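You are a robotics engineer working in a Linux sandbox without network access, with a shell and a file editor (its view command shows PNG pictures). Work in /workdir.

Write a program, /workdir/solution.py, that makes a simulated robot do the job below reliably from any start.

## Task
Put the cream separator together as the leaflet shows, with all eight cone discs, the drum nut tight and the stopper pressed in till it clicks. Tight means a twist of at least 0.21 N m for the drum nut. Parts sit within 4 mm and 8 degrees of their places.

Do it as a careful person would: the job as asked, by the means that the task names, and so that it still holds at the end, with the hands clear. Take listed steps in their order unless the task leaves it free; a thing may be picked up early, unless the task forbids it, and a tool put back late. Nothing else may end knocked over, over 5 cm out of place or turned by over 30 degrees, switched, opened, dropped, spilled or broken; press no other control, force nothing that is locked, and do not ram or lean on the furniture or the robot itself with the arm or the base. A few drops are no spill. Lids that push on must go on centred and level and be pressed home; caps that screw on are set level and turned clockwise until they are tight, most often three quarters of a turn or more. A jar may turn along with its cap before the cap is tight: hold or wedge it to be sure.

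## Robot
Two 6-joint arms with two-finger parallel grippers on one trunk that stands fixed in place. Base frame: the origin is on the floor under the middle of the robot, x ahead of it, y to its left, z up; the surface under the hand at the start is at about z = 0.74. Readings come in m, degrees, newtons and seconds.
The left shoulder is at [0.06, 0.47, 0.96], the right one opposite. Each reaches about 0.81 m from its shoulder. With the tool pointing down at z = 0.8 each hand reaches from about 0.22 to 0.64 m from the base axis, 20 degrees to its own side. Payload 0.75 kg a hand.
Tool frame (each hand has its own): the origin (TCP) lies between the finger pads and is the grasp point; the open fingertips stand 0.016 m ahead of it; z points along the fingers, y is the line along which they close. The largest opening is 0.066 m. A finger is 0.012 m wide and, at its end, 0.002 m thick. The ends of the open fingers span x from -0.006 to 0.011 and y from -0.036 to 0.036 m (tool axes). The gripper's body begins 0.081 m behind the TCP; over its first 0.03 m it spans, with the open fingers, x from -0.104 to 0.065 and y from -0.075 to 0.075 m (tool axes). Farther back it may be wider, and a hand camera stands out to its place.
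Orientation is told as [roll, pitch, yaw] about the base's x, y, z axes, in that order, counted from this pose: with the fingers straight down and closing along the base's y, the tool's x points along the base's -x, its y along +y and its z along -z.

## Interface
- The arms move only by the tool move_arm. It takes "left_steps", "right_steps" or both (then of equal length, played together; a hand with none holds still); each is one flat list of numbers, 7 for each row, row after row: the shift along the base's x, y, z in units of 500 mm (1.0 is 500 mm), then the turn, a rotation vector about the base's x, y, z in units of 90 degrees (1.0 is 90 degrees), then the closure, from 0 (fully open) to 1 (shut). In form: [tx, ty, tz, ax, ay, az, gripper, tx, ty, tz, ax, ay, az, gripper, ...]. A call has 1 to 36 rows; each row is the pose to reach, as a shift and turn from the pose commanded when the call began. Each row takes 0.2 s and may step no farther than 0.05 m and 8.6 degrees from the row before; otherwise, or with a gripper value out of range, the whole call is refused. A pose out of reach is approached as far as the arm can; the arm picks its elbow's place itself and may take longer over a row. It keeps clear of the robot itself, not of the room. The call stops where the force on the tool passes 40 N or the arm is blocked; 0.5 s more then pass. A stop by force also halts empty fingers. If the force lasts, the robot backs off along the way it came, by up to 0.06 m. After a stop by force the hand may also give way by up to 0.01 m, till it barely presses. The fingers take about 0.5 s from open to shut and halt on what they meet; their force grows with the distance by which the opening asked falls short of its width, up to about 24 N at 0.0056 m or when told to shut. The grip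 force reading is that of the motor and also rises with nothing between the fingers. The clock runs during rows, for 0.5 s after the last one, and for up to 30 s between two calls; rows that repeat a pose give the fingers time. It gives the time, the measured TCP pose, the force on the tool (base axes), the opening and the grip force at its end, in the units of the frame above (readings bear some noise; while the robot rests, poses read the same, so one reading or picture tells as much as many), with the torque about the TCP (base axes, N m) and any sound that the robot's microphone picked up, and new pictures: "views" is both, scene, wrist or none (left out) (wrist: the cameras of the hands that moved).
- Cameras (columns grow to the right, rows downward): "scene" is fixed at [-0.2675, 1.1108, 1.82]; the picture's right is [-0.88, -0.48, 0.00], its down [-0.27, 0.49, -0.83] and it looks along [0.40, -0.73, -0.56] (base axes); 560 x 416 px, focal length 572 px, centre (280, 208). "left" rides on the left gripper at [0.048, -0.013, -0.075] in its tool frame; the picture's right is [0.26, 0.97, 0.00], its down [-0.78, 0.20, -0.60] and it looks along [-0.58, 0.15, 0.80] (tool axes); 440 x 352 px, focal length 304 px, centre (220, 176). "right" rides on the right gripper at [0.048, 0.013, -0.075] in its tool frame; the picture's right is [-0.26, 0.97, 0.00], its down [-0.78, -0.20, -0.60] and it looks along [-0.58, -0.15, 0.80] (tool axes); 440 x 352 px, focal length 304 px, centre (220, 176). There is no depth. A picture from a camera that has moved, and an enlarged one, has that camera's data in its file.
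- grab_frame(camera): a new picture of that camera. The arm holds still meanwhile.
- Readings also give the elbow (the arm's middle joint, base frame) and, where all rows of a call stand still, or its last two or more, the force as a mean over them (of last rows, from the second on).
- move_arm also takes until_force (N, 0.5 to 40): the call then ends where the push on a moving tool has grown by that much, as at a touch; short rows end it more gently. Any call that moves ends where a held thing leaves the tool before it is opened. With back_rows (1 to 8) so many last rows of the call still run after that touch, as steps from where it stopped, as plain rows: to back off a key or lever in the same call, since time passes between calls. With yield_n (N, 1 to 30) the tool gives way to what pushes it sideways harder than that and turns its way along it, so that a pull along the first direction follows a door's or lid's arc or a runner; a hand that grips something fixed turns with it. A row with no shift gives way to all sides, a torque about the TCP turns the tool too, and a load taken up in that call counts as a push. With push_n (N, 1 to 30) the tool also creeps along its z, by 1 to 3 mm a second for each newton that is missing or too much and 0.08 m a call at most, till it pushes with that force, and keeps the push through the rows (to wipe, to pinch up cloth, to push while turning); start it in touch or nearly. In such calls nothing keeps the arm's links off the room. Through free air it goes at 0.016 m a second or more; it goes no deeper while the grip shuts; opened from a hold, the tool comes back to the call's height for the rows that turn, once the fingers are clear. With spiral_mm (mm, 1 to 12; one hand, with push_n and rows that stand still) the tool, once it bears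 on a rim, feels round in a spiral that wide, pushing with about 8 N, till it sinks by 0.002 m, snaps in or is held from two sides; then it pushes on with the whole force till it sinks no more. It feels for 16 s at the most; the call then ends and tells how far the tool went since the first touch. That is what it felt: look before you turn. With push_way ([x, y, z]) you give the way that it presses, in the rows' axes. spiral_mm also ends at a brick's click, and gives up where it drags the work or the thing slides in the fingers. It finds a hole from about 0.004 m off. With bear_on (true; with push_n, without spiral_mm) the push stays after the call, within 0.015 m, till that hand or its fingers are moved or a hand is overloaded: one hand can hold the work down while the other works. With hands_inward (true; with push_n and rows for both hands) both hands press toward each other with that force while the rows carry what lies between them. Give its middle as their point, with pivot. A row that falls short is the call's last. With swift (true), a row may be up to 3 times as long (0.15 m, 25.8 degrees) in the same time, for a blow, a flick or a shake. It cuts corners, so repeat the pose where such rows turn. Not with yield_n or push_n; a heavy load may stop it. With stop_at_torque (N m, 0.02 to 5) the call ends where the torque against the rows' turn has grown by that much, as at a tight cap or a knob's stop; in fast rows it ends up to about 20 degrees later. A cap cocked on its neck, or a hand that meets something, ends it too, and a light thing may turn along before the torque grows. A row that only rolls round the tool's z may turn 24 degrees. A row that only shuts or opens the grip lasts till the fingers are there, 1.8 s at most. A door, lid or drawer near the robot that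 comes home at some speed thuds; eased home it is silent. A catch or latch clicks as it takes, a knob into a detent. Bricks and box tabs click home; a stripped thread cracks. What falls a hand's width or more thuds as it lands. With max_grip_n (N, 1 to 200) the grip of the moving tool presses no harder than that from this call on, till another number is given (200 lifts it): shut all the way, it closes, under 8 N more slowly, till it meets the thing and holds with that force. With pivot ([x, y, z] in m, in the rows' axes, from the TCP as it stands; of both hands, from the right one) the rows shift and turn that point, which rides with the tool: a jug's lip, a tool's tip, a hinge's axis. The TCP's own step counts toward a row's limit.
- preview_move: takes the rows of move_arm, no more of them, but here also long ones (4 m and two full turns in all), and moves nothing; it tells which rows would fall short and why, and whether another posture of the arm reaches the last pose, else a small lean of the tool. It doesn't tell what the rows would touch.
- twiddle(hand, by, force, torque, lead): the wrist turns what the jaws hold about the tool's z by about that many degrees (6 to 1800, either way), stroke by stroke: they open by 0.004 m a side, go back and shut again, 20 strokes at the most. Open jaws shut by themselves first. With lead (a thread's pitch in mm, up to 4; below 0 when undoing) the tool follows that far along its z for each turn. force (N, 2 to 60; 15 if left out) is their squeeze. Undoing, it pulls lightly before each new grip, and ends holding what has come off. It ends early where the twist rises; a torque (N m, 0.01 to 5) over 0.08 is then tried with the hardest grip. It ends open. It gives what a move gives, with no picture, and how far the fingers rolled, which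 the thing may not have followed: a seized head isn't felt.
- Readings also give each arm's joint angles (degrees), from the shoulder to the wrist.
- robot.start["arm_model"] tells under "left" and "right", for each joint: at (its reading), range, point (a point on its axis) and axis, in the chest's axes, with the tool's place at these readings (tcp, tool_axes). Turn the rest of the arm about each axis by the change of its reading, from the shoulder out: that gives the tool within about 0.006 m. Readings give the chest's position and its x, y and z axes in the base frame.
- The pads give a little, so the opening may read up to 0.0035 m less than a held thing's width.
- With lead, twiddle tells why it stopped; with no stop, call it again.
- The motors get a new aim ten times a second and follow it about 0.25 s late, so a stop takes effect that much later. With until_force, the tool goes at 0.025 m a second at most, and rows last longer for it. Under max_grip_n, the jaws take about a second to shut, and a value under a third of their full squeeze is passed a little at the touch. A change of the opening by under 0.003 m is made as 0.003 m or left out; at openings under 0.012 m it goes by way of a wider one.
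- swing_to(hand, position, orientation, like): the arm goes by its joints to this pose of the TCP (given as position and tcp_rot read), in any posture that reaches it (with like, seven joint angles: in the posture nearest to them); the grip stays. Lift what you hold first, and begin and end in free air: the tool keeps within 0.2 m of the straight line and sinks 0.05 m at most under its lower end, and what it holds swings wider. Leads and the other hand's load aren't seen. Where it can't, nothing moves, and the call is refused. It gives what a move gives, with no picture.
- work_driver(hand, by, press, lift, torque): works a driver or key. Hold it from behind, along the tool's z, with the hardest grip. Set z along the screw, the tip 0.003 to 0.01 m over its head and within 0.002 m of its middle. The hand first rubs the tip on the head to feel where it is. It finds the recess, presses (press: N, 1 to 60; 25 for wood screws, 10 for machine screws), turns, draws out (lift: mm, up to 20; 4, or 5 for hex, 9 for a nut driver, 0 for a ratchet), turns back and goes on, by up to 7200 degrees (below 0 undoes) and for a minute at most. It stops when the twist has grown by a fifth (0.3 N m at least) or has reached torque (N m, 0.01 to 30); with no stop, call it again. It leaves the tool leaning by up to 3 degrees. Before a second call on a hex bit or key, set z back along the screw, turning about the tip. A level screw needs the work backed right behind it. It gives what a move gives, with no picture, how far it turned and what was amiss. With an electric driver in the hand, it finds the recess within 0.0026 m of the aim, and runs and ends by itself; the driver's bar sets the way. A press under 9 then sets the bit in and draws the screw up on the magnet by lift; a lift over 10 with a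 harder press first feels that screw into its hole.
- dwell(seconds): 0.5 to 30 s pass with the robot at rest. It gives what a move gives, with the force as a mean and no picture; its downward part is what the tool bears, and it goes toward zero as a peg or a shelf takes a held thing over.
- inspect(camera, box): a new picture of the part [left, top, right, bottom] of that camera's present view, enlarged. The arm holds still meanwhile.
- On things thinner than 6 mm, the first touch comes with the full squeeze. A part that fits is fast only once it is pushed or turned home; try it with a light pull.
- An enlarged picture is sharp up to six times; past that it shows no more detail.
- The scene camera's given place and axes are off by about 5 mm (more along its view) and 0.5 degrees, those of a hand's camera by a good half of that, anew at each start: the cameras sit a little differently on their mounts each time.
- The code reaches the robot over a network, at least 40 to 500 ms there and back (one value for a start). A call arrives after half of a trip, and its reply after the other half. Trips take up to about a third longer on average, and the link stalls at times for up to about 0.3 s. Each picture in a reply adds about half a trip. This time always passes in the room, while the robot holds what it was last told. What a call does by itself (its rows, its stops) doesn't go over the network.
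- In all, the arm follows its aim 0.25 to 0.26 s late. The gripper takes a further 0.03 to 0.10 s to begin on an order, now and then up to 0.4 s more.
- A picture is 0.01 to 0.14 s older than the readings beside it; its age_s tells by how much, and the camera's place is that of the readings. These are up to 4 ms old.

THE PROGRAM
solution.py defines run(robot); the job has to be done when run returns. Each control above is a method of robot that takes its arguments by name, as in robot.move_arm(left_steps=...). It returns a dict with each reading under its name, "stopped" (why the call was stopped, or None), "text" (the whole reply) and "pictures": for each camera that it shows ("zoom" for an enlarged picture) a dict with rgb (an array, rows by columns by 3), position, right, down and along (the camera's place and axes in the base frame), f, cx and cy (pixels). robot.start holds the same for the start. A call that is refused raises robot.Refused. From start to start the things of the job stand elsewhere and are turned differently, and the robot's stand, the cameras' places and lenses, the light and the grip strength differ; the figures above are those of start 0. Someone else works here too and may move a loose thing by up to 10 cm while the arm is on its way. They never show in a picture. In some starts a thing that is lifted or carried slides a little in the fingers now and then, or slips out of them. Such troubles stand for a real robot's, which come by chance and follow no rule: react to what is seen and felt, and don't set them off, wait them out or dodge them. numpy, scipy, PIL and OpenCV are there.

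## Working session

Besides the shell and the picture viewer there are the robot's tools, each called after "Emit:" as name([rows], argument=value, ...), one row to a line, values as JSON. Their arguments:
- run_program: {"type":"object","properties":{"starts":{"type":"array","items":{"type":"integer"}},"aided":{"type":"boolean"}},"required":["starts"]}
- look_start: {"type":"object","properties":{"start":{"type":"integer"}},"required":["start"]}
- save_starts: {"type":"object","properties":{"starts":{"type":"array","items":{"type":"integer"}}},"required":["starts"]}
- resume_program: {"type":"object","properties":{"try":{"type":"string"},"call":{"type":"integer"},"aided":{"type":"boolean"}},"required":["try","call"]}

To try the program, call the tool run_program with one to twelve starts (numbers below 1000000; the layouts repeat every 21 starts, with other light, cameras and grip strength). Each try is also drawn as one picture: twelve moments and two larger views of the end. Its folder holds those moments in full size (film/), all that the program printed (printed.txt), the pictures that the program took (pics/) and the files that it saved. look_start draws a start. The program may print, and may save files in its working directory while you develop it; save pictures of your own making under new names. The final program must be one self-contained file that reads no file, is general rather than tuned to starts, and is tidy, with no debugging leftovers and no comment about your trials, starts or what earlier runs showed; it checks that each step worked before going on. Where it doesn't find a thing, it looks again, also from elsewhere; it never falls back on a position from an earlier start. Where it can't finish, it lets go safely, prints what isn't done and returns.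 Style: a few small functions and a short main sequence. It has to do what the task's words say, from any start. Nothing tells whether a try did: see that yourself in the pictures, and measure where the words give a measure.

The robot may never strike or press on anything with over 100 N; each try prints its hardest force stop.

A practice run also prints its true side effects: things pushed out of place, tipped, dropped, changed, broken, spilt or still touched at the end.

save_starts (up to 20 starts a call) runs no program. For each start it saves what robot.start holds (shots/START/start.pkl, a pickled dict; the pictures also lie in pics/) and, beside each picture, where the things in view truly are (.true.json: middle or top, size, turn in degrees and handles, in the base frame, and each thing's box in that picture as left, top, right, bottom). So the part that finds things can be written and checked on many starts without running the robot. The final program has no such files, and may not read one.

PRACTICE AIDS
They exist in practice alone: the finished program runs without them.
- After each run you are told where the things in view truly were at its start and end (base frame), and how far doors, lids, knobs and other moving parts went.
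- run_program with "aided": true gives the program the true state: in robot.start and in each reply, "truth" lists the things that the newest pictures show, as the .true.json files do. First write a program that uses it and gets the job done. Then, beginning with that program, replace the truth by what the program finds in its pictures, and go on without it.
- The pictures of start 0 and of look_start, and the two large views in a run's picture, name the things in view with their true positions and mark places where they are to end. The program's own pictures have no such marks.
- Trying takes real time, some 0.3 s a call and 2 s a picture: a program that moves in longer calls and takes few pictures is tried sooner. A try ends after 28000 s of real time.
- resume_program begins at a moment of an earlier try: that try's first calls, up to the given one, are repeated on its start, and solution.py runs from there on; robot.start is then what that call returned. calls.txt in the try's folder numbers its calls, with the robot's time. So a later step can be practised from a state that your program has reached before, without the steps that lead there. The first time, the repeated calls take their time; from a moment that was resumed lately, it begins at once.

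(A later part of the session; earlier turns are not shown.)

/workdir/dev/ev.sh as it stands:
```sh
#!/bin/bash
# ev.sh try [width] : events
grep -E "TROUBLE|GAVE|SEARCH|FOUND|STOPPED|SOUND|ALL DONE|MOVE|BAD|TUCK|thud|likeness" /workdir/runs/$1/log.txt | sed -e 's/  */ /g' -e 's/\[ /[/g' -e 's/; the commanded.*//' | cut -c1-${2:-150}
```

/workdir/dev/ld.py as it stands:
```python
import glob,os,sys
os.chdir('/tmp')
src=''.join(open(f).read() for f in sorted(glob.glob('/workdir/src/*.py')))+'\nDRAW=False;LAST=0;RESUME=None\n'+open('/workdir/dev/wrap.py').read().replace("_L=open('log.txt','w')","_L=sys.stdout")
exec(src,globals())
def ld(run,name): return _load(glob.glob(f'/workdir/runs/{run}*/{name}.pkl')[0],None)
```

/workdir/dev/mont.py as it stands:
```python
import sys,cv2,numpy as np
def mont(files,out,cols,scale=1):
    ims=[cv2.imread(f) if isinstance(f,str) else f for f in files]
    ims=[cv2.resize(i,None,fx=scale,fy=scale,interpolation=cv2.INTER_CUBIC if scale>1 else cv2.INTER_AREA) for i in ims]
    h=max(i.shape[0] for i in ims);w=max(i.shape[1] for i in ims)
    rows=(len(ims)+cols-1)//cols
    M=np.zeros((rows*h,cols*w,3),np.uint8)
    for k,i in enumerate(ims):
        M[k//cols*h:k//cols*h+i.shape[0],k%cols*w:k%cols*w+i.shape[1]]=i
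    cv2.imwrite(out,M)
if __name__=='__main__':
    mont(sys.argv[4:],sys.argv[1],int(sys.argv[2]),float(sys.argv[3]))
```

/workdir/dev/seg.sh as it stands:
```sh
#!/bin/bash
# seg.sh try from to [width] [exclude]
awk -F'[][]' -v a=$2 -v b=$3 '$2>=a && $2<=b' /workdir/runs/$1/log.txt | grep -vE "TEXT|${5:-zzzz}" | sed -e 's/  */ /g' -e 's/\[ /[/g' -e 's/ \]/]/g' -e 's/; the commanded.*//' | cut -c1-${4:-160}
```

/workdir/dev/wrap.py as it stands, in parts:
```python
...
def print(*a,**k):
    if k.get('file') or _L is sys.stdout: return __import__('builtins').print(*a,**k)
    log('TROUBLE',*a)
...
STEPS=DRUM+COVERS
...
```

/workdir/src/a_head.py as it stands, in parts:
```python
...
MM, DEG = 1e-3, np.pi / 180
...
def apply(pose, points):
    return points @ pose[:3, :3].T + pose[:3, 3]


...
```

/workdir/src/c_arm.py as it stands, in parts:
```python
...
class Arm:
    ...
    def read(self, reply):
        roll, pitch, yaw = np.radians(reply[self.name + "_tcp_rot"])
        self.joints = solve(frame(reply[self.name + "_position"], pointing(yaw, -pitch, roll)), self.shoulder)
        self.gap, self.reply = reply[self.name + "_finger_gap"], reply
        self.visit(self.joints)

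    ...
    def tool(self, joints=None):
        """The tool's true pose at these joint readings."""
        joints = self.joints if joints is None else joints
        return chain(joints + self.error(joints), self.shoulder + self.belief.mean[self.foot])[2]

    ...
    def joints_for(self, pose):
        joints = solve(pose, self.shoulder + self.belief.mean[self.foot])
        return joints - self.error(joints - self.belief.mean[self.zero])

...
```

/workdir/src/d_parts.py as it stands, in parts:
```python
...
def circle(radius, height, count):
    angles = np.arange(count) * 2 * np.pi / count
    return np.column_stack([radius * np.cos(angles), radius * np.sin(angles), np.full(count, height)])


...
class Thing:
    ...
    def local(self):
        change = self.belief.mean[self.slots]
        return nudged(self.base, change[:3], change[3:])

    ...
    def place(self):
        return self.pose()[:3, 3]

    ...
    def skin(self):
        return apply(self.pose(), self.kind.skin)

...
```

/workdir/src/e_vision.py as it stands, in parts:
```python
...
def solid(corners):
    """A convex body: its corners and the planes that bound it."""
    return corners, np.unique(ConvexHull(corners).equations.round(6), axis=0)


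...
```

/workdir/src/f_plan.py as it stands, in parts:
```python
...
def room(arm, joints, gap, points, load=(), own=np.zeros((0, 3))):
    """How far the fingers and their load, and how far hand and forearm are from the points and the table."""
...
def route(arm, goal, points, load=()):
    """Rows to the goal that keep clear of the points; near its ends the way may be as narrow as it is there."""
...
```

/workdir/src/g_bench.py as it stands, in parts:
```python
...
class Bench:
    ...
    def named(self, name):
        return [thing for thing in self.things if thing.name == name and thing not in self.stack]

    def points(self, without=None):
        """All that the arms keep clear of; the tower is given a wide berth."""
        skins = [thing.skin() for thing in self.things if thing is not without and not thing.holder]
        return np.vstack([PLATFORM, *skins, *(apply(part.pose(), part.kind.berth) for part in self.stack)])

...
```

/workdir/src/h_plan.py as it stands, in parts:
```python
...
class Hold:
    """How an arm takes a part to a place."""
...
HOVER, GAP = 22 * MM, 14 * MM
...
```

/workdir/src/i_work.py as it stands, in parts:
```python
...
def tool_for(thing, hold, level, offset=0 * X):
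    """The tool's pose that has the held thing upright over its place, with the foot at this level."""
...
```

```bash
cd /workdir; for s in 12 17 2 6; do echo == $s; dev/ev.sh 042_start$s 170 | grep -E "TROUBLE|GAVE|SEARCH|FOUND|STOPPED|SOUND|DONE|BAD|thud|MOVED False|to mark|spout|stopper"; done
```

```text
== 12
[46] MOVE stopper [0.678, -0.379, 0.744] right cost 13.3 tilt 38 side 1 az 324 24 to mark [0.708, -0.176]
[184] MOVED True stopper rel [152.6 -173.3 1.9] lean [-1.2 1.3] yaw 0 aside 206.3 over -1.9
[186] MOVE stopper [0.679, -0.38, 0.742] right cost 11.9 tilt 45 side 1 az 72 24 to mark [0.689, -0.125]
[319] MOVED True stopper rel [150.6 -170.2 4.4] lean [0.4 1.4] yaw 3 aside 252.4 over 0.6
[321] MOVE float [0.722, -0.284, 0.739] right cost 7.0 tilt 38 side 1 az 348 60 to mark [0.5, -0.75]
[441] MOVE disc carrier [0.616, 0.079, 0.74] left cost 5.0 tilt 30 side 1 az 324 288 to mark [0.34, -0.15]
[1049] MOVE drum hood [0.531, 0.252, 0.74] left cost 3.7 tilt 20 side 1 az 324 264 to mark [0.28, -0.13]
[1256] STOPPED stopped in row 23 (right hand): the torque grew by the amount asked
[1264] STOPPED stopped in row 5 (right hand): the torque grew by the amount asked
[1270] MOVE skim milk spout [0.338, -0.416, 0.739] right cost 0.5 tilt -10 side -1 az 60 276 to housing [0.526, -0.207]
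[1312] MOVED True skim milk spout rel [-0.6 -0.3 112.6] lean [0.8 -0.1] yaw 126 aside 1.2 over -0.6
[1312] MOVE cream spout [0.489, -0.388, 0.739] right cost 0.5 tilt 0 side -1 az 336 288 to skim milk spout [0.525, -0.207]
[1353] MOVED True cream spout rel [1.1 0. 184.8] lean [0.5 -0.2] yaw -126 aside 0.7 over -0.8
[1353] MOVE float chamber [0.38, -0.64, 0.739] right cost 0.4 tilt 0 side 1 az 348 84 to cream spout [0.527, -0.207]
[1445] MOVE stopper [0.677, -0.374, 0.743] right cost 2.3 tilt -40 side 1 az 240 240 to bowl [0.528, -0.207]
[1500] SOUND snap
[1507] MOVED True stopper rel [2.3 1.5 258.6] lean [-0.1 -1.1] yaw 2 aside 1.0 over -0.2
[1507] ALL DONE
== 17
[46] MOVE stopper [0.719, -0.377, 0.745] right cost 12.4 tilt 45 side 1 az 48 36 to mark [0.706, -0.167]
[231] TROUBLE the stopper does not go into its place
[422] MOVED False stopper rel [189.1 -168. 23.7] lean [12.1 8.1] yaw 0 aside 202.9 over 3.8
[424] MOVE stopper [0.716, -0.369, 0.764] right cost 12.0 tilt 45 side 1 az 12 0 to mark [0.68, -0.128]
[438] TROUBLE the fingers missed the stopper
[444] MOVED False stopper rel [194. -171.8 31.2] lean [-1.7 0.2] yaw 0 aside 249.2 over 10.0
[446] MOVE stopper [0.721, -0.373, 0.771] right cost 10.3 tilt 38 side 1 az 12 24 to mark [0.672, -0.137]
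[643] TROUBLE the stopper does not go into its place
[679] SEARCH stopper [0.718, -0.376, 0.742]
[689] FOUND stopper [0.713, -0.377, 0.741]
[689] MOVED False stopper rel [185.1 -174.8 1.4] lean [-0.8 -0.2] yaw -0 aside 243.5 over -19.9
[776] MOVE disc carrier [0.629, 0.033, 0.74] left cost 6.6 tilt 45 side 1 az 324 264 to mark [0.3, -0.15]
[1321] MOVE drum hood [0.543, 0.196, 0.739] left cost 3.6 tilt 20 side 1 az 336 300 to mark [0.36, -0.11]
[1527] STOPPED stopped in row 20 (right hand): the torque grew by the amount asked
[1540] STOPPED stopped in row 3 (right hand): the torque grew by the amount asked
[1546] MOVE skim milk spout [0.325, -0.402, 0.74] right cost 0.5 tilt 0 side -1 az 120 324 to housing [0.527, -0.201]
[1606] MOVED True skim milk spout rel [1.5 -0.3 113.2] lean [0.4 -0.2] yaw 126 aside 1.1 over -0.4
[1606] MOVE cream spout [0.504, -0.396, 0.739] right cost 0.6 tilt 0 side 1 az 132 72 to skim milk spout [0.529, -0.202]
[1652] MOVED True cream spout rel [2.8 -0. 184.4] lean [0.1 -0. ] yaw -126 aside 0.8 over -1.6
[1652] MOVE float chamber [0.406, -0.629, 0.74] right cost 0.4 tilt 0 side -1 az 288 348 to cream spout [0.53, -0.201]
[1674] MOVE float [0.633, 0.18, 0.74] left cost 3.9 tilt 30 side 1 az 324 276 to mark [0.32, -0.15]
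[1786] MOVE stopper [0.713, -0.379, 0.742] right cost 2.4 tilt -40 side 1 az 228 180 to bowl [0.531, -0.201]
[1852] SOUND snap
[1859] MOVED True stopper rel [3.8 0.4 255.9] lean [0.4 -0.2] yaw -52 aside 0.2 over -3.1
[1859] ALL DONE
== 2
[946] STOPPED stopped in row 8 (right hand): the torque grew by the amount asked
[958] STOPPED stopped in row 3 (right hand): the torque grew by the amount asked
[964] MOVE skim milk spout [0.293, -0.283, 0.739] right cost 0.6 tilt -20 side -1 az 60 276 to housing [0.473, -0.048]
[1016] MOVED True skim milk spout rel [1. 0.2 113.8] lean [0.4 -0.2] yaw 126 aside 1.1 over 0.2
[1016] MOVE cream spout [0.484, -0.197, 0.739] right cost 0.7 tilt 10 side -1 az 24 0 to skim milk spout [0.474, -0.048]
[1066] MOVED True cream spout rel [1.9 0.9 185.2] lean [-0.1 -0. ] yaw -129 aside 1.1 over -0.7
[1066] MOVE float chamber [0.454, -0.443, 0.739] right cost 0.6 tilt -20 side 1 az 60 168 to cream spout [0.475, -0.047]
[1159] look r held BAD sup 0.00/0 ch [0. 0. 0. 0. 0. 0.] bowl rel [175.6 -416.2 15.3] lean [1.1 0.2] | 
[1161] look r held BAD sup 0.00/0 ch [0. 0. 0. 0. 0. 0.] bowl rel [2.3 -4.1 272.7] lean [-0.1 0.3] | 
[1165] look r held BAD sup 0.00/0 ch [0. 0. 0. 0. 0. 0.] bowl rel [2.2 -0.9 263.6] lean [-0.4 0. ] | 
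[1175] look r held BAD sup 0.00/0 ch [0. 0. 0. 0. 0. 0.] bowl rel [2. 4. 247.7] lean [-0.8 -0.3] | 
[1181] MOVE stopper [0.616, -0.216, 0.744] right cost 3.2 tilt -48 side 1 az 264 204 to bowl [0.475, -0.047]
[1241] SOUND snap
[1248] MOVED True stopper rel [5.1 3. 259.3] lean [-1.8 -1.1] yaw -60 aside 3.1 over 0.5
[1248] ALL DONE
== 6
[46] MOVE stopper [0.566, -0.384, 0.744] right cost 5.5 tilt 10 side 1 az 12 36 to mark [0.602, -0.11]
[110] MOVED True stopper rel [94.5 -236.6 2.4] lean [0.8 0.4] yaw 1 aside 275.9 over -19.0
[195] MOVE disc carrier [0.56, -0.042, 0.74] left cost 7.4 tilt 45 side 1 az 300 240 to mark [0.28, -0.11]
[769] MOVE drum hood [0.436, 0.192, 0.739] left cost 3.3 tilt 10 side 1 az 312 264 to mark [0.28, -0.09]
[805] look r free BAD sup 0.05/656 ch [-0. -0. 0. -0. 0. -0.] drum hood rel [-192.4 57.2 0.1] lean [-0.3 -0.8] | 
[805] TROUBLE the drum hood is not where it was
[810] look r free BAD sup 0.05/694 ch [0. 0. 0. 0. 0. 0.] drum hood rel [-192.4 57.2 0.1] lean [0. 0.] | 
[812] look r free BAD sup 0.06/637 ch [0. 0. 0. 0. 0. 0.] drum hood rel [-192.4 57.2 0.1] lean [0. 0.] | peg:0.41/310/2
[814] look r free BAD sup 0.04/623 ch [0. 0. 0. 0. 0. 0.] drum hood rel [-192.4 57.2 0.1] lean [0. 0.] | peg:0.48/272/0 peg:0.50/162/1
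[814] SEARCH drum hood [0.279, -0.09, 0.74]
[824] FOUND drum hood [0.236, -0.152, 0.74]
[824] MOVED False drum hood rel [-235.3 -5.5 0.3] lean [0.4 0.3] yaw -0 aside 235.5 over -121.4
[987] STOPPED stopped in row 19 (right hand): the torque grew by the amount asked
[993] STOPPED stopped in row 3 (right hand): the torque grew by the amount asked
[999] MOVE skim milk spout [0.275, -0.388, 0.74] right cost 0.5 tilt 0 side 1 az 276 108 to housing [0.471, -0.147]
[1050] MOVED True skim milk spout rel [0.3 0.8 112.9] lean [0. 0.4] yaw 125 aside 0.6 over -0.7
[1050] MOVE cream spout [0.448, -0.33, 0.739] right cost 0.6 tilt 0 side 1 az 120 84 to skim milk spout [0.472, -0.146]
[1077] MOVED True cream spout rel [1.3 2. 185.2] lean [0.3 0.2] yaw -125 aside 1.1 over -0.5
[1077] MOVE float chamber [0.472, -0.619, 0.74] right cost 0.4 tilt 0 side -1 az 312 0 to cream spout [0.473, -0.145]
[1106] MOVE float [0.586, 0.085, 0.74] left cost 4.7 tilt 20 side 1 az 324 264 to mark [0.28, -0.09]
[1208] MOVE stopper [0.566, -0.384, 0.744] right cost 1.6 tilt -30 side 1 az 288 204 to bowl [0.474, -0.144]
[1258] SOUND snap
[1265] MOVED True stopper rel [3.1 3.4 257.4] lean [-0.4 -0.5] yaw -82 aside 1.1 over -1.5
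[1265] ALL DONE
```

```bash
cd /workdir; dev/ev.sh 042_start3 170 | head -40; cat dev/map.py | head -40
```

```text
[46] MOVE stopper [0.66, -0.3, 0.744] right cost 35.5 tilt 20 side 1 az 36 0 to mark [0.606, -0.046]
[88] MOVED True stopper rel [136.1 -152.1 1.8] lean [-1.3 -0.7] yaw -3 aside 259.5 over -2.0
[90] MOVE stopper [0.659, -0.3, 0.742] right cost 25.3 tilt 55 side 1 az 72 12 to mark [0.688, -0.065]
[202] look r held BAD sup 0.20/207 ch [0. -0. -0. 0. 0. 0.] stopper rel [136.7 -151.7 18.6] lean [0.1 -0.3] | hous:0.44/164/0 hood:0.31/134/1
[208] MOVED True stopper rel [140.8 -148. 15.9] lean [-0.3 8.9] yaw -4 aside 232.2 over 12.8
[210] MOVE stopper [0.664, -0.296, 0.756] right cost 13.8 tilt 55 side 1 az 72 12 to mark [0.642, -0.024]
[222] look r free BAD sup 0.22/279 ch [0. -0. 0. 0. -0. 0.] stopper rel [140.3 -150.7 15.9] lean [-0.2 9. ] | hous:0.47/176/2
[222] TROUBLE the stopper is not where it was
[227] MOVED False stopper rel [140. -150.8 12.3] lean [1.3 12.6] yaw -4 aside 275.3 over 9.6
[229] MOVE stopper [0.663, -0.299, 0.752] right cost 13.6 tilt 55 side 1 az 72 12 to mark [0.642, -0.025]
[232] look r free BAD sup 0.27/191 ch [0. -0. 0. -0. -0. 0.] stopper rel [140.1 -150.9 12.4] lean [1.2 12.6] | 
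[232] TROUBLE the stopper is not where it was
[237] MOVED False stopper rel [137.7 -149.5 10.9] lean [2.9 12.9] yaw -4 aside 273.7 over 8.2
[239] MOVE drum base [0.323, -0.11, 0.74] right cost 0.7 tilt 10 side 1 az 0 84 to housing [0.523, -0.148]
[267] MOVED True drum base rel [0.4 -1.6 111. ] lean [0.1 0.6] yaw 88 aside 1.2 over 1.1
[267] MOVE sealing ring [0.334, -0.234, 0.751] right cost 3.0 tilt 20 side -1 az 192 96 to drum base [0.523, -0.15]
[330] MOVED True sealing ring rel [0.4 -0.1 117.9] lean [0.2 0.6] yaw -96 aside 1.0 over 0.3
[330] MOVE disc carrier [0.523, 0.261, 0.74] left cost 4.4 tilt 20 side 1 az 276 300 to mark [0.34, -0.11]
[367] MOVED True disc carrier rel [-182.2 35. 1.2] lean [0.1 0.1] yaw 23 aside 3.4 over 1.3
[367] MOVE disc carrier [0.34, -0.113, 0.741] right cost 1.4 tilt 10 side 1 az 84 36 to drum base [0.523, -0.149]
[412] MOVED True disc carrier rel [1.2 -0.3 119.2] lean [-0.5 -0.7] yaw -24 aside 0.7 over 1.7
[412] MOVE cone disc [0.313, 0.005, 0.763] right cost 2.2 tilt 20 side 1 az 96 72 to drum base [0.523, -0.149]
[454] MOVED True cone disc rel [-0. -0.2 124. ] lean [0.3 -0. ] yaw -23 aside 0.7 over 2.1
[454] MOVE cone disc [0.398, 0.012, 0.763] right cost 2.3 tilt 20 side 1 az 72 72 to drum base [0.523, -0.149]
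[490] MOVED True cone disc rel [0.1 -1.4 128.1] lean [0.3 0.1] yaw -1 aside 1.1 over 2.3
[490] MOVE cone disc [0.305, 0.09, 0.763] right cost 2.5 tilt 20 side 1 az 84 0 to drum base [0.523, -0.149]
[526] MOVED True cone disc rel [0. -0.7 131.8] lean [0.3 -0.1] yaw -85 aside 0.9 over 2.0
[526] MOVE cone disc [0.39, 0.098, 0.763] right cost 2.4 tilt 30 side 1 az 48 84 to drum base [0.523, -0.149]
[570] MOVED True cone disc rel [1.1 -1. 135.2] lean [0.1 0.8] yaw 35 aside 0.8 over 1.6
[570] MOVE cone disc [0.297, 0.176, 0.763] right cost 2.9 tilt 30 side 1 az 72 12 to drum base [0.523, -0.149]
[617] MOVED True cone disc rel [1.1 0.4 139.5] lean [0.2 0. ] yaw -61 aside 0.7 over 1.6
[617] MOVE cone disc [0.382, 0.184, 0.762] left cost 4.1 tilt 0 side 1 az 324 0 to peg [0.313, 0.006]
[657] MOVED True cone disc rel [-208.6 152.3 24.3] lean [0.5 0.4] yaw 36 aside 1.4 over 2.6
[657] MOVE cone disc [0.314, 0.004, 0.764] right cost 1.5 tilt 10 side 1 az 84 60 to drum base [0.523, -0.148]
[697] MOVED True cone disc rel [1.8 -0. 143.1] lean [-0.7 -0.5] yaw 11 aside 1.1 over 1.5
[697] MOVE cone disc [0.289, 0.261, 0.762] left cost 4.0 tilt -10 side 1 az 0 0 to peg [0.313, 0.005]
[735] MOVED True cone disc rel [-209.6 152.8 23.8] lean [0.7 0.3] yaw -0 aside 0.5 over 2.2
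[735] MOVE cone disc [0.313, 0.005, 0.764] right cost 1.4 tilt 10 side 1 az 84 60 to drum base [0.523, -0.148]
[780] MOVED True cone disc rel [0. -0.8 146.5] lean [0.1 0.1] yaw -24 aside 0.9 over 0.6
[780] MOVE cone disc [0.374, 0.27, 0.762] left cost 3.9 tilt 0 side 1 az 0 0 to peg [0.313, 0.005]
exec(open('/workdir/dev/ld.py').read())
ims=[]
for tr in sys.argv[1:]:
    b=ld(tr,'ck_0')[0]
    im=np.full((760,1000,3),255,np.uint8)
    def px(p): return (int(500-(p[1]+0.1)*900),int(740-(p[0]-0.05)*900))
    for t in b.things:
        for p in t.skin(): cv2.circle(im,px(p),1,(int(min(255,(p[2]-.74)*2000)),0,0),-1)
    for t in b.things:
        if t.name not in('cone disc','peg','bar','block'): cv2.putText(im,t.name,px(t.place()),0,.45,(0,0,255),1)
    for a in b.arms: cv2.circle(im,px(a.shoulder),6,(0,150,0),-1)
    ims.append(im)
    for t in b.things:
        if t.name not in('cone disc','peg','bar','block'): print(t.name,t.place().round(3).tolist(),round(t.yaw()/DEG))
cv2.imwrite('/tmp/map.png',np.vstack(ims))
```

View /workdir/runs/042_start3/film.png

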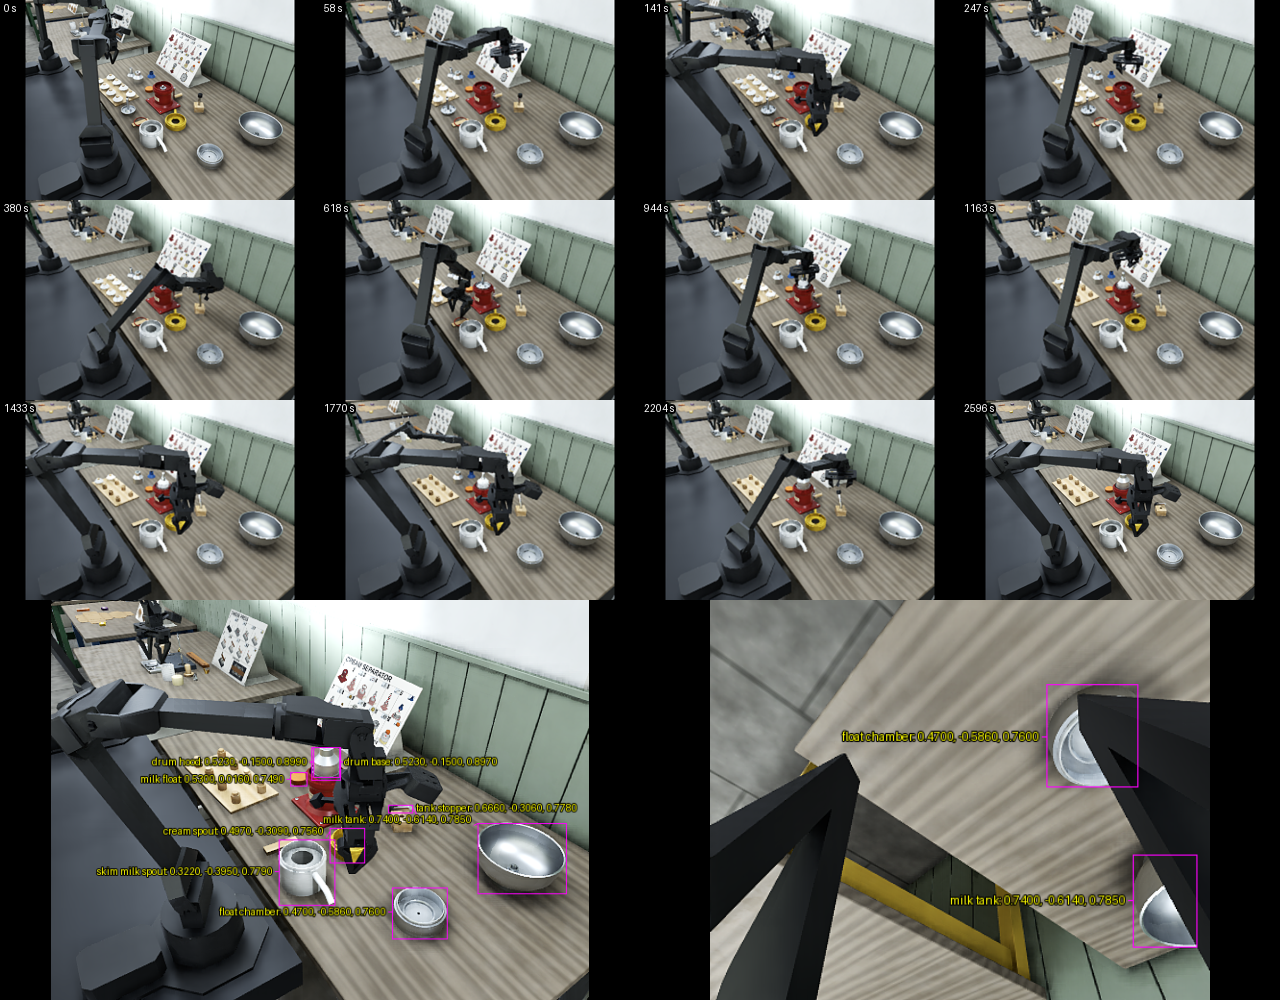

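View /workdir/runs/042_start10/film.png

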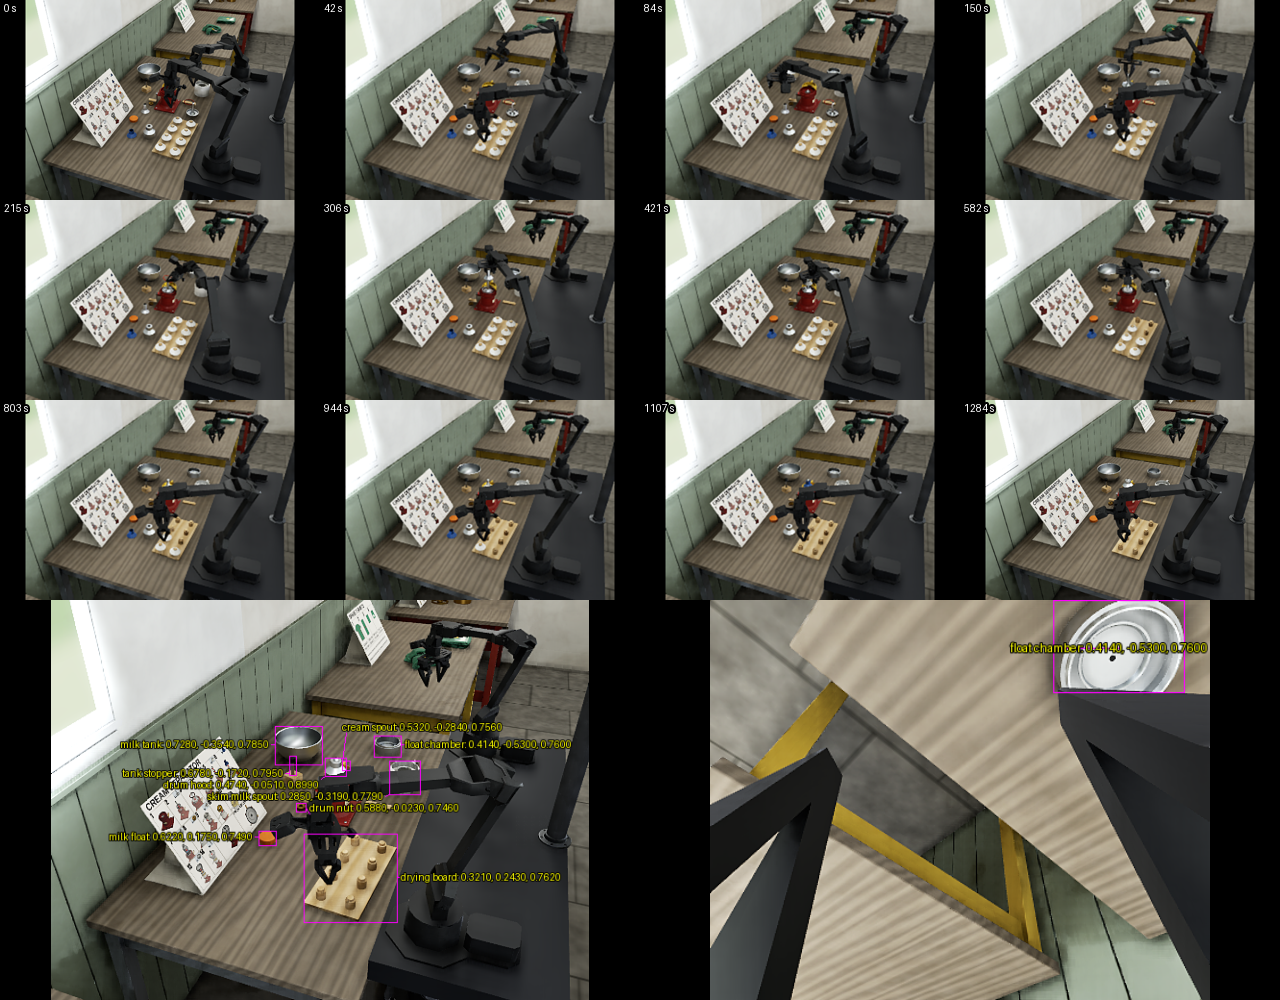

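```bash
cd /workdir; cat dev/ld.py dev/dry.py; cat > dev/map2.py <<'E'
exec(open('/workdir/dev/ld.py').read())
ims=[]
for tr in sys.argv[1:]:
    b=ld(tr,'ck_0')[0]
    im=np.full((400,560,3),255,np.uint8)
    def px(p): return (int(250-(p[1]+0.1)*700),int(390-(p[0]-0.25)*700))
    for t in b.things:
        for p in t.skin(): cv2.circle(im,px(p),0,(int(min(255,(p[2]-.74)*2000)),0,0),-1)
    for t in b.things:
        if t.name not in('cone disc','peg','bar','block'): cv2.putText(im,t.name.split()[-1],px(t.place()),0,.45,(0,0,255),1)
    for a in b.arms:
        for r in (0.6,0.7,0.76): cv2.circle(im,px(a.shoulder),int(r*700),(0,150,0) if a.side>0 else (0,160,255),1)
    cv2.putText(im,tr,(5,15),0,.6,(0,0,0),1);cv2.rectangle(im,(0,0),(559,399),(0,0,0))
    ims.append(im)
while len(ims)%3: ims.append(ims[0]*0)
cv2.imwrite('/tmp/map.png',np.vstack([np.hstack(ims[i:i+3]) for i in range(0,len(ims),3)]))
E
python3 dev/map2.py 042_start3 042_start10 042_start12 042_start17 029_start36 042_start6 042_start2 029_start34 029_start35
```

```text
import glob,os,sys
os.chdir('/tmp')
src=''.join(open(f).read() for f in sorted(glob.glob('/workdir/src/*.py')))+'\nDRAW=False;LAST=0;RESUME=None\n'+open('/workdir/dev/wrap.py').read().replace("_L=open('log.txt','w')","_L=sys.stdout")
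exec(src,globals())
def ld(run,name): return _load(glob.glob(f'/workdir/runs/{run}*/{name}.pkl')[0],None)
exec(open('/workdir/dev/ld.py').read())
log=lambda *a:0
RT=[]
def goto(b,arm,goal,what,load=()):
    t0=time.time()
    other=b.left if arm is b.right else b.right;other.joints=posture(other,*PARKED[other.name])
    try:
        rows=route(arm,goal,b.points(),load)
        c=min(room(arm,r,arm.gap,b.points(),load)[1].min() for r in rows)
        if time.time()-t0>2.5 or c<5*MM: print('      slow/tight route',what,f'{time.time()-t0:.1f}s rows {len(rows)} body {c/MM:.0f}')
    except Trouble as e: print('      NO ROUTE',what,(arm.joints/DEG).round(),(goal/DEG).round())
    arm.joints=goal
def move(b,t,h,work=None):
    if work: return
    if h.place.anchor not in b.stack or h.cost>4: print('  ',t.name,t.place()[:2].round(2).tolist(),h.arm.name,f'cost {h.cost:.1f} tilt {h.tilt/DEG:.0f} az {h.taking/DEG:.0f} {h.putting/DEG:.0f} to {h.place.anchor.name}',h.place.anchor.place()[:2].round(2).tolist()) if t.name!='cone disc' or h.cost>8 else 0
    if ROUTES:
        arm,k,pl=h.arm,t.kind,h.place;g=t.stance()@hand_on(k,h.tilt,h.side,h.taking);arm.gap=FULL_GAP
        goto(b,arm,arm.joints_for(nudged(g,headroom(k)*Z)),'to '+t.name)
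        t.suppose(inverse(g)@t.pose(),(0,0,0),(0,0,0),arm);arm.gap=k.grip[3];arm.joints=arm.raised(arm.joints_for(g),g[2,3]+HOVER+(t.stand.kind.height-k.rest if t.stand else 0))
        goto(b,arm,arm.joints_for(tool_for(t,h,pl.top+HOVER)),'with '+t.name,[solid(apply(t.local(),k.skin[::3]))])
        j=arm.joints_for(tool_for(t,h,pl.release or pl.seat));arm.joints=arm.raised(j,TABLE+max(pl.top,pl.seat+k.height)+35*MM);arm.gap=FULL_GAP
    t.suppose(frame((0,0,0),turn((h.place.yaw or 0)*Z)),(0,0,0));expect(t,h.place)
    if ROUTES:
        arm=b.nearest_arm(t.place())
        j=next(b.viewpoints(arm,t.place()+.7*k.height*Z,.2),None)
        if j is None: print('      NO VIEW',t.name)
        else: goto(b,arm,j,'view '+t.name)
    return True
def push(b,later,t):
    t0=time.time();h,way=plan_push(b,later,t,b.named('stopper')[0])
    if way is None or h.cost==np.inf: print('   NO PUSH',t.name);return False
    print('   push',t.name,t.place()[:2].round(2).tolist(),(way[:2]/MM).round(),f'cost {h.cost:.1f} tilt {h.tilt/DEG:.0f} az {h.taking/DEG:.0f} {h.putting/DEG:.0f} {time.time()-t0:.0f}s');t.suppose(nudged(t.pose(),way-8*MM*unit(way)),(0,0,0));return True
ROUTES=not os.environ.get('NOROUTE')
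for tr in sys.argv[1:]:
    b=ld(tr,'ck_0')[0];t0=time.time();print('==',tr,'housing',b.stack[0].place().round(3).tolist(),flush=True)
    for steps,ahead,limit in ((DRUM,DRUM+COVERS,2*HARD-3),(COVERS,COVERS,EASY)):
        make_way(b,ahead,limit);print('   --')
        for s in steps:
            try: assemble(b,s)
            except Trouble as e: print('   FAIL',e);t=s.part(b);expect(t,s.place(b));b.stack.append(t)
    print(f'   {time.time()-t0:.0f}s',flush=True)
```

View /tmp/map.png

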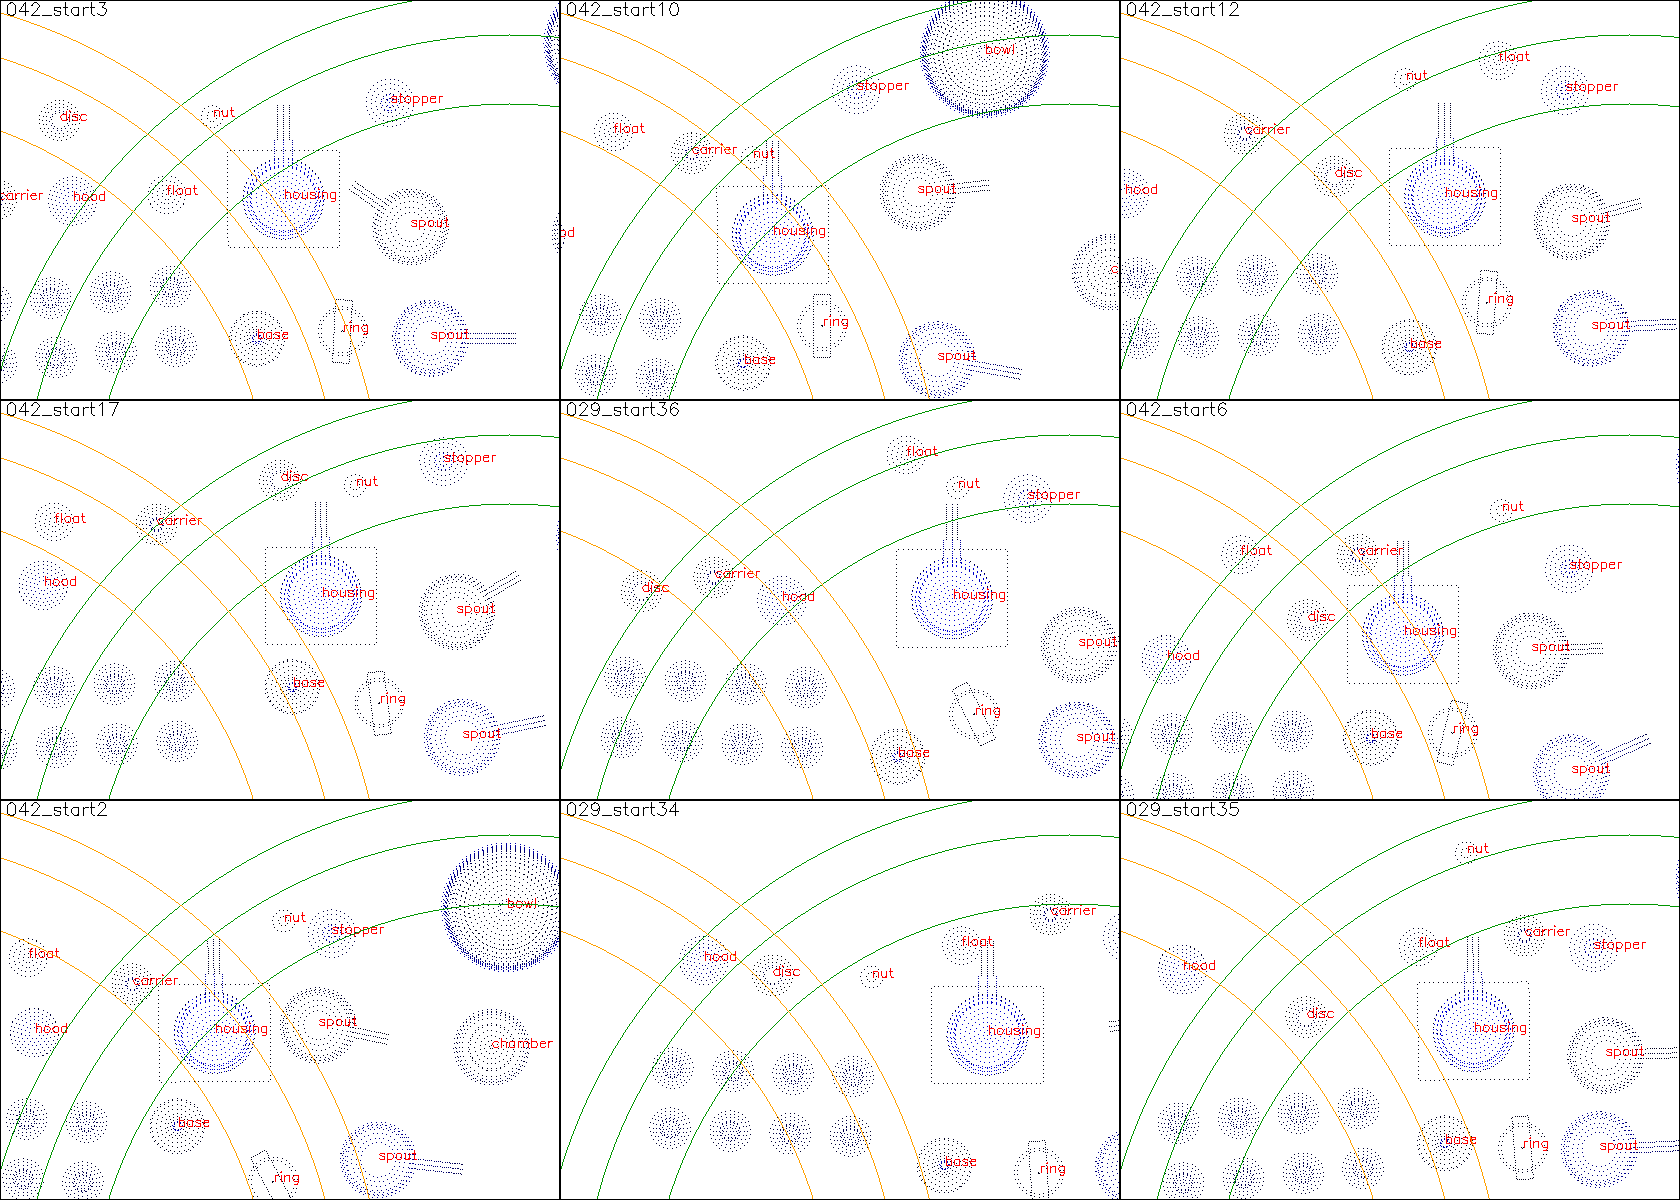

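```bash
cd /workdir; dev/seg.sh 042_start10 644 690 190
```

```text
[644] look r free sup 0.74/574 ch [1.1 0. -0.5 0.1 -0.1 -1.1] drum hood rel [1.6 0.4 121.5] lean [-0.1 -0.1] | 
[644] truth [0.474, -0.051, 0.899] [0.862, 0.937] yaw 103.0 tilt 0 est [0.4734, -0.046, 0.899] -143
[644] MOVED True drum hood rel [1.6 0.4 121.5] lean [-0.1 -0.1] yaw -143 aside 1.1 over -0.4
[644] CHECKPOINT 13 958s
[644] STEP 13 drum nut
[644] MOVE drum nut [0.581, -0.017, 0.74] left cost 43.8 tilt 55 side 1 az 300 0 to drum base [0.472, -0.046]
[645] grip 66.0 -> 66.1 0.0 moved [-1.4 0.5 -1.9]
[648] go left [-38. 61. 58. -72. 18. 85.] err [10.7 10.4 0.7] 9.9s
[649] look l free sup 0.63/327 ch [-0.3 -0.3 -0.1 0. 0. -1.7] drum nut rel [109.1 28.7 -0.2] lean [-0. 0.2] | 
[650] straight to z 29.7 err [1. 2.8 -2.2] F [-7.4, 9.1, 7.7] gap 47.0 
[655] settle [1. 2.9 -2.3] -> [-0.1 -0.1 -2.3] rot [0.1 0.2 -1.8] calls 5 F [-9.4, 11.6, 3.5]
[656] straight to z 18.0 err [3.1 -0.5 6.4] F [2.1, 5.7, 3.6] gap 47.0 
[658] settle [3.2 -0.6 6.5] -> [0.1 0.3 0.4] rot [-0.1 -0.2 -0.5] calls 2 F [-5.1, 7.9, 9.6]
[659] look l free sup 0.70/364 ch [-0.2 0.6 -0.2 -0.5 -0.2 -0.1] drum nut rel [108.9 29.3 -0.3] lean [-0.2 0.7] | hous:0.46/115/3
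[659] settle [0.6 0.1 0.5] -> [0.6 0.1 0.5] rot [0.5 -0.1 -0.5] calls 0 F [-4.9, 7.2, 8.9]
[660] grip 0.0 -> 29.9 28.2 moved [-0.2 -0.3 -0.3]
[662] look l held sup 0.77/316 ch [0.4 -0.4 -1.2 0.1 0.6 -0.] drum nut rel [103.8 32.2 7.9] lean [0. -1.5] | 
[663] STOPPED stopped in row 5 (left hand): the force on the tool passed its limit at 40 N (the readings are from after the stop)
[663] TROUBLE the left arm stopped: stopped in row 5 (left hand): the force on the tool passed its limit at 40 N (the readings are from after the stop)
[665] look l held sup 0.67/316 ch [0. 0.2 -0. -0. 0.2 0.1] drum nut rel [110.3 45.9 29.6] lean [8.3 1.1] | spou:0.49/287/14
[666] go left [-38. 62. 58. -75. 18. 88.] err [12.4 9.3 7.8] 1.1s
[667] look l held sup 0.71/317 ch [0.5 0.1 -0.9 0. 0.1 0.] drum nut rel [121.7 39.1 29.5] lean [-0.4 0.9] | spou:0.01/238/0
[668] straight to z 24.9 err [3.8 0.5 2.9] F [-9.3, 12.7, 10.3] gap 29.9 foot 9.9
[670] settle [4.1 0.4 0.] -> [1. 1. -3.1] rot [0.6 0.1 -0.6] calls 2 F [-1.6, 7.5, 5.5]
[671] straight to z 24.0 err [1.2 0.9 -0.7] F [7.4, 1.9, 1.5] gap 29.9 foot 5.3
[672] look l held sup 0.74/321 ch [-0.2 -0.4 0.3 -0.2 -0.4 0.] drum nut rel [111. 30. 4.7] lean [-0.4 0.5] | 
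[678] settle [1.6 1. 0.7] -> [-0.5 0. 0.5] rot [-0.9 -0.6 -0.9] calls 6 F [-2.1, 8.8, 4.7]
[678] settle [-0.5 0. 0.] -> [-0.5 0. 0.] rot [-0.9 -0.6 -0.9] calls 0 F [-2.1, 8.8, 4.7]
[679] straight to z 14.0 err [2. 1. 4.] F [-6.8, 14.7, 9.9] gap 29.9 foot -0.0
[681] look l held sup 0.71/317 ch [-0.1 0.1 0.1 -0.2 -0.1 0.2] drum nut rel [112. 29.8 -0.2] lean [-0.2 0.5] | 
[683] grip 39.9 -> 39.7 0.1 moved [0.2 0. -0.5]
[685] grip 66.0 -> 65.8 0.1 moved [-0.2 0.4 0.5]
[687] STOPPED stopped in row 4 (left hand): the force on the tool passed its limit at 40 N (the readings are from after the stop)
[687] GAVE UP the left arm stopped: stopped in row 4 (left hand): the force on the tool passed its limit at 40 N (the readings are from after the stop)
[688] grip 66.0 -> 66.1 0.1 moved [-2.7 0.4 -1.3]
```

```bash
cd /workdir; python3 dev/mont.py /tmp/m.png 2 0.8 runs/042_start10/look_0659.jpg runs/042_start10/look_0662.jpg runs/042_start10/look_0665.jpg runs/042_start10/look_0681.jpg; cat > /tmp/t1.py <<'E'
exec(open('/workdir/dev/ld.py').read())
b=ld('042_start10','v_0662')[0];arm=b.left
nut=b.named('drum nut')[0]
print((arm.joints/DEG).round())
for t in b.things:
    if t is nut: continue
    tips,body=room(arm,arm.joints,arm.gap,t.skin())
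    if min(tips.min(),body.min())<0.04: print(t.name,(tips/MM).round(),(body/MM).round())
load=[solid(apply(nut.local(),nut.kind.skin[::3]))]
place=STEPS[13].place(b)
h=Hold(0,55*DEG,1,300*DEG,0,arm,place)
rows=route(arm,arm.joints_for(tool_for(nut,h,place.top+HOVER)),b.points(),load)
for r in rows[:12]:
    tips,body=room(arm,r,arm.gap,b.points(),load);print((r/DEG).round(),(arm.tool(r)[:3,3]/MM).round(),(tips/MM).round(),(body/MM).round())
E
python3 /tmp/t1.py; grep -n "^66[0-4]\|^68[5-8]" runs/042_start10/calls.txt | cut -c1-200
```

```text
[-38.  63.  58. -74.  19.  88.]
housing [17.  8. 25.  6. 28.  2.] [-3. 13. 21. 18. 77.]
bowl [100. 100. 100. 100. 100. 100.] [ 48.  13.  96.  53. 150.]
skim milk spout [100. 100. 100. 100. 100. 100.] [ 48.  13.  96.  53. 150.]
cream spout [100. 100. 100. 100. 100. 100.] [ 48.  13.  96.  53. 150.]
float chamber [100. 100. 100. 100. 100. 100.] [ 48.  13.  96.  53. 150.]
drum base [81. 46. 81. 20. 81. 20.] [13. 13. 36. 31. 92.]
drum hood [100. 100. 100. 100. 100. 100.] [24. 13. 39. 35. 96.]
sealing ring [100. 100. 100. 100. 100. 100.] [21. 13. 40. 35. 97.]
bar [100. 100. 100. 100. 100. 100.] [ 48.  13.  96.  53. 150.]
disc carrier [100. 100. 100. 100. 100. 100.] [ 24.  13.  46.  41. 104.]
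necked disc [100. 100. 100. 100. 100. 100.] [ 48.  13.  46.  51. 102.]
cone disc [100. 100. 100. 100. 100. 100.] [ 30.  13.  46.  42. 102.]
peg [100. 100. 100. 100. 100. 100.] [ 48.  13.  96.  53. 117.]
cone disc [100. 100. 100. 100. 100. 100.] [ 43.  13.  46.  45. 101.]
peg [100. 100. 100. 100. 100. 100.] [ 48.  13.  96.  53. 140.]
cone disc [100. 100. 100. 100. 100. 100.] [ 41.  13.  46.  44. 102.]
peg [100. 100. 100. 100. 100. 100.] [ 48.  13.  96.  53. 150.]
cone disc [100. 100. 100. 100. 100. 100.] [ 48.  13.  45.  50. 102.]
peg [100. 100. 100. 100. 100. 100.] [ 48.  13.  96.  53. 150.]
cone disc [100. 100. 100. 100. 100. 100.] [ 46.  13.  46.  46. 101.]
peg [100. 100. 100. 100. 100. 100.] [ 48.  13.  96.  53. 150.]
cone disc [100. 100. 100. 100. 100. 100.] [ 34.  13.  47.  42. 102.]
peg [100. 100. 100. 100. 100. 100.] [ 48.  13.  96.  53. 150.]
cone disc [100. 100. 100. 100. 100. 100.] [ 28.  13.  46.  41. 103.]
peg [100. 100. 100. 100. 100. 100.] [ 48.  13.  96.  53. 150.]
cone disc [100. 100. 100. 100. 100. 100.] [ 36.  13.  46.  42. 101.]
peg [100. 100. 100. 100. 100. 100.] [ 48.  13.  96.  53. 114.]
float [100. 100. 100. 100. 100. 100.] [ 48.  13.  96.  53. 116.]
stopper [100. 100. 100. 100. 100. 100.] [ 48.  13.  96.  53. 150.]
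block [100. 100. 100. 100. 100. 100.] [ 48.  13.  96.  53. 150.]
[-37.  62.  58. -72.  20.  86.] [579.  -7. 777.] [23. 14. 31.  7. 37.  4. 10.] [-2. 23. 29. 24. 84.]
[-36.  61.  57. -69.  21.  80.] [591.  -1. 797.] [34. 22. 42. 22. 53. 22. 24.] [ 7. 36. 42. 38. 98.]
[-35.  60.  56. -66.  23.  74.] [603.   7. 818.] [45. 39. 54. 38. 72. 38. 39.] [ 19.  52.  55.  50. 121.]
[-33.  58.  55. -64.  24.  68.] [614.  15. 838.] [58. 52. 65. 52. 88. 52. 59.] [ 29.  60.  66.  61. 145.]
[-32.  57.  54. -61.  25.  62.] [624.  24. 858.] [97. 67. 97. 67. 97. 85. 75.] [ 38.  67.  77.  72. 150.]
[-31.  55.  53. -58.  27.  56.] [634.  35. 878.] [100. 100. 100. 100. 100. 100.  91.] [ 55.  79. 100.  87. 150.]
[-30.  54.  52. -55.  28.  51.] [644.  46. 897.] [100. 100. 100. 100. 100. 100. 100.] [ 78.  96. 100. 100. 150.]
[-28.  52.  51. -52.  29.  45.] [653.  58. 917.] [100. 100. 100. 100. 100. 100. 100.] [100. 100. 100. 100. 150.]
[-27.  51.  50. -49.  31.  39.] [661.  71. 936.] [100. 100. 100. 100. 100. 100. 100.] [100. 100. 100. 100. 150.]
[-26.  50.  49. -47.  32.  33.] [669.  85. 955.] [100. 100. 100. 100. 100. 100. 100.] [100. 100. 100. 100. 150.]
[-25.  48.  48. -44.  34.  27.] [676. 100. 974.] [100. 100. 100. 100. 100. 100. 100.] [100. 100. 100. 100. 150.]
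[-24.  47.  48. -41.  35.  22.] [683. 116. 992.] [100. 100. 100. 100. 100. 100. 100.] [100. 100. 100. 100. 150.]
660:660 1237.2 s move_arm
661:661 1238.6 s move_arm
662:662 1239.4 s move_arm
663:663 1242.7 s move_arm
664:664 1244.1 s move_arm
685:685 1266.8 s move_arm
686:686 1267.6 s move_arm
687:687 1268.9 s move_arm
688:688 1269.9 s move_arm
```

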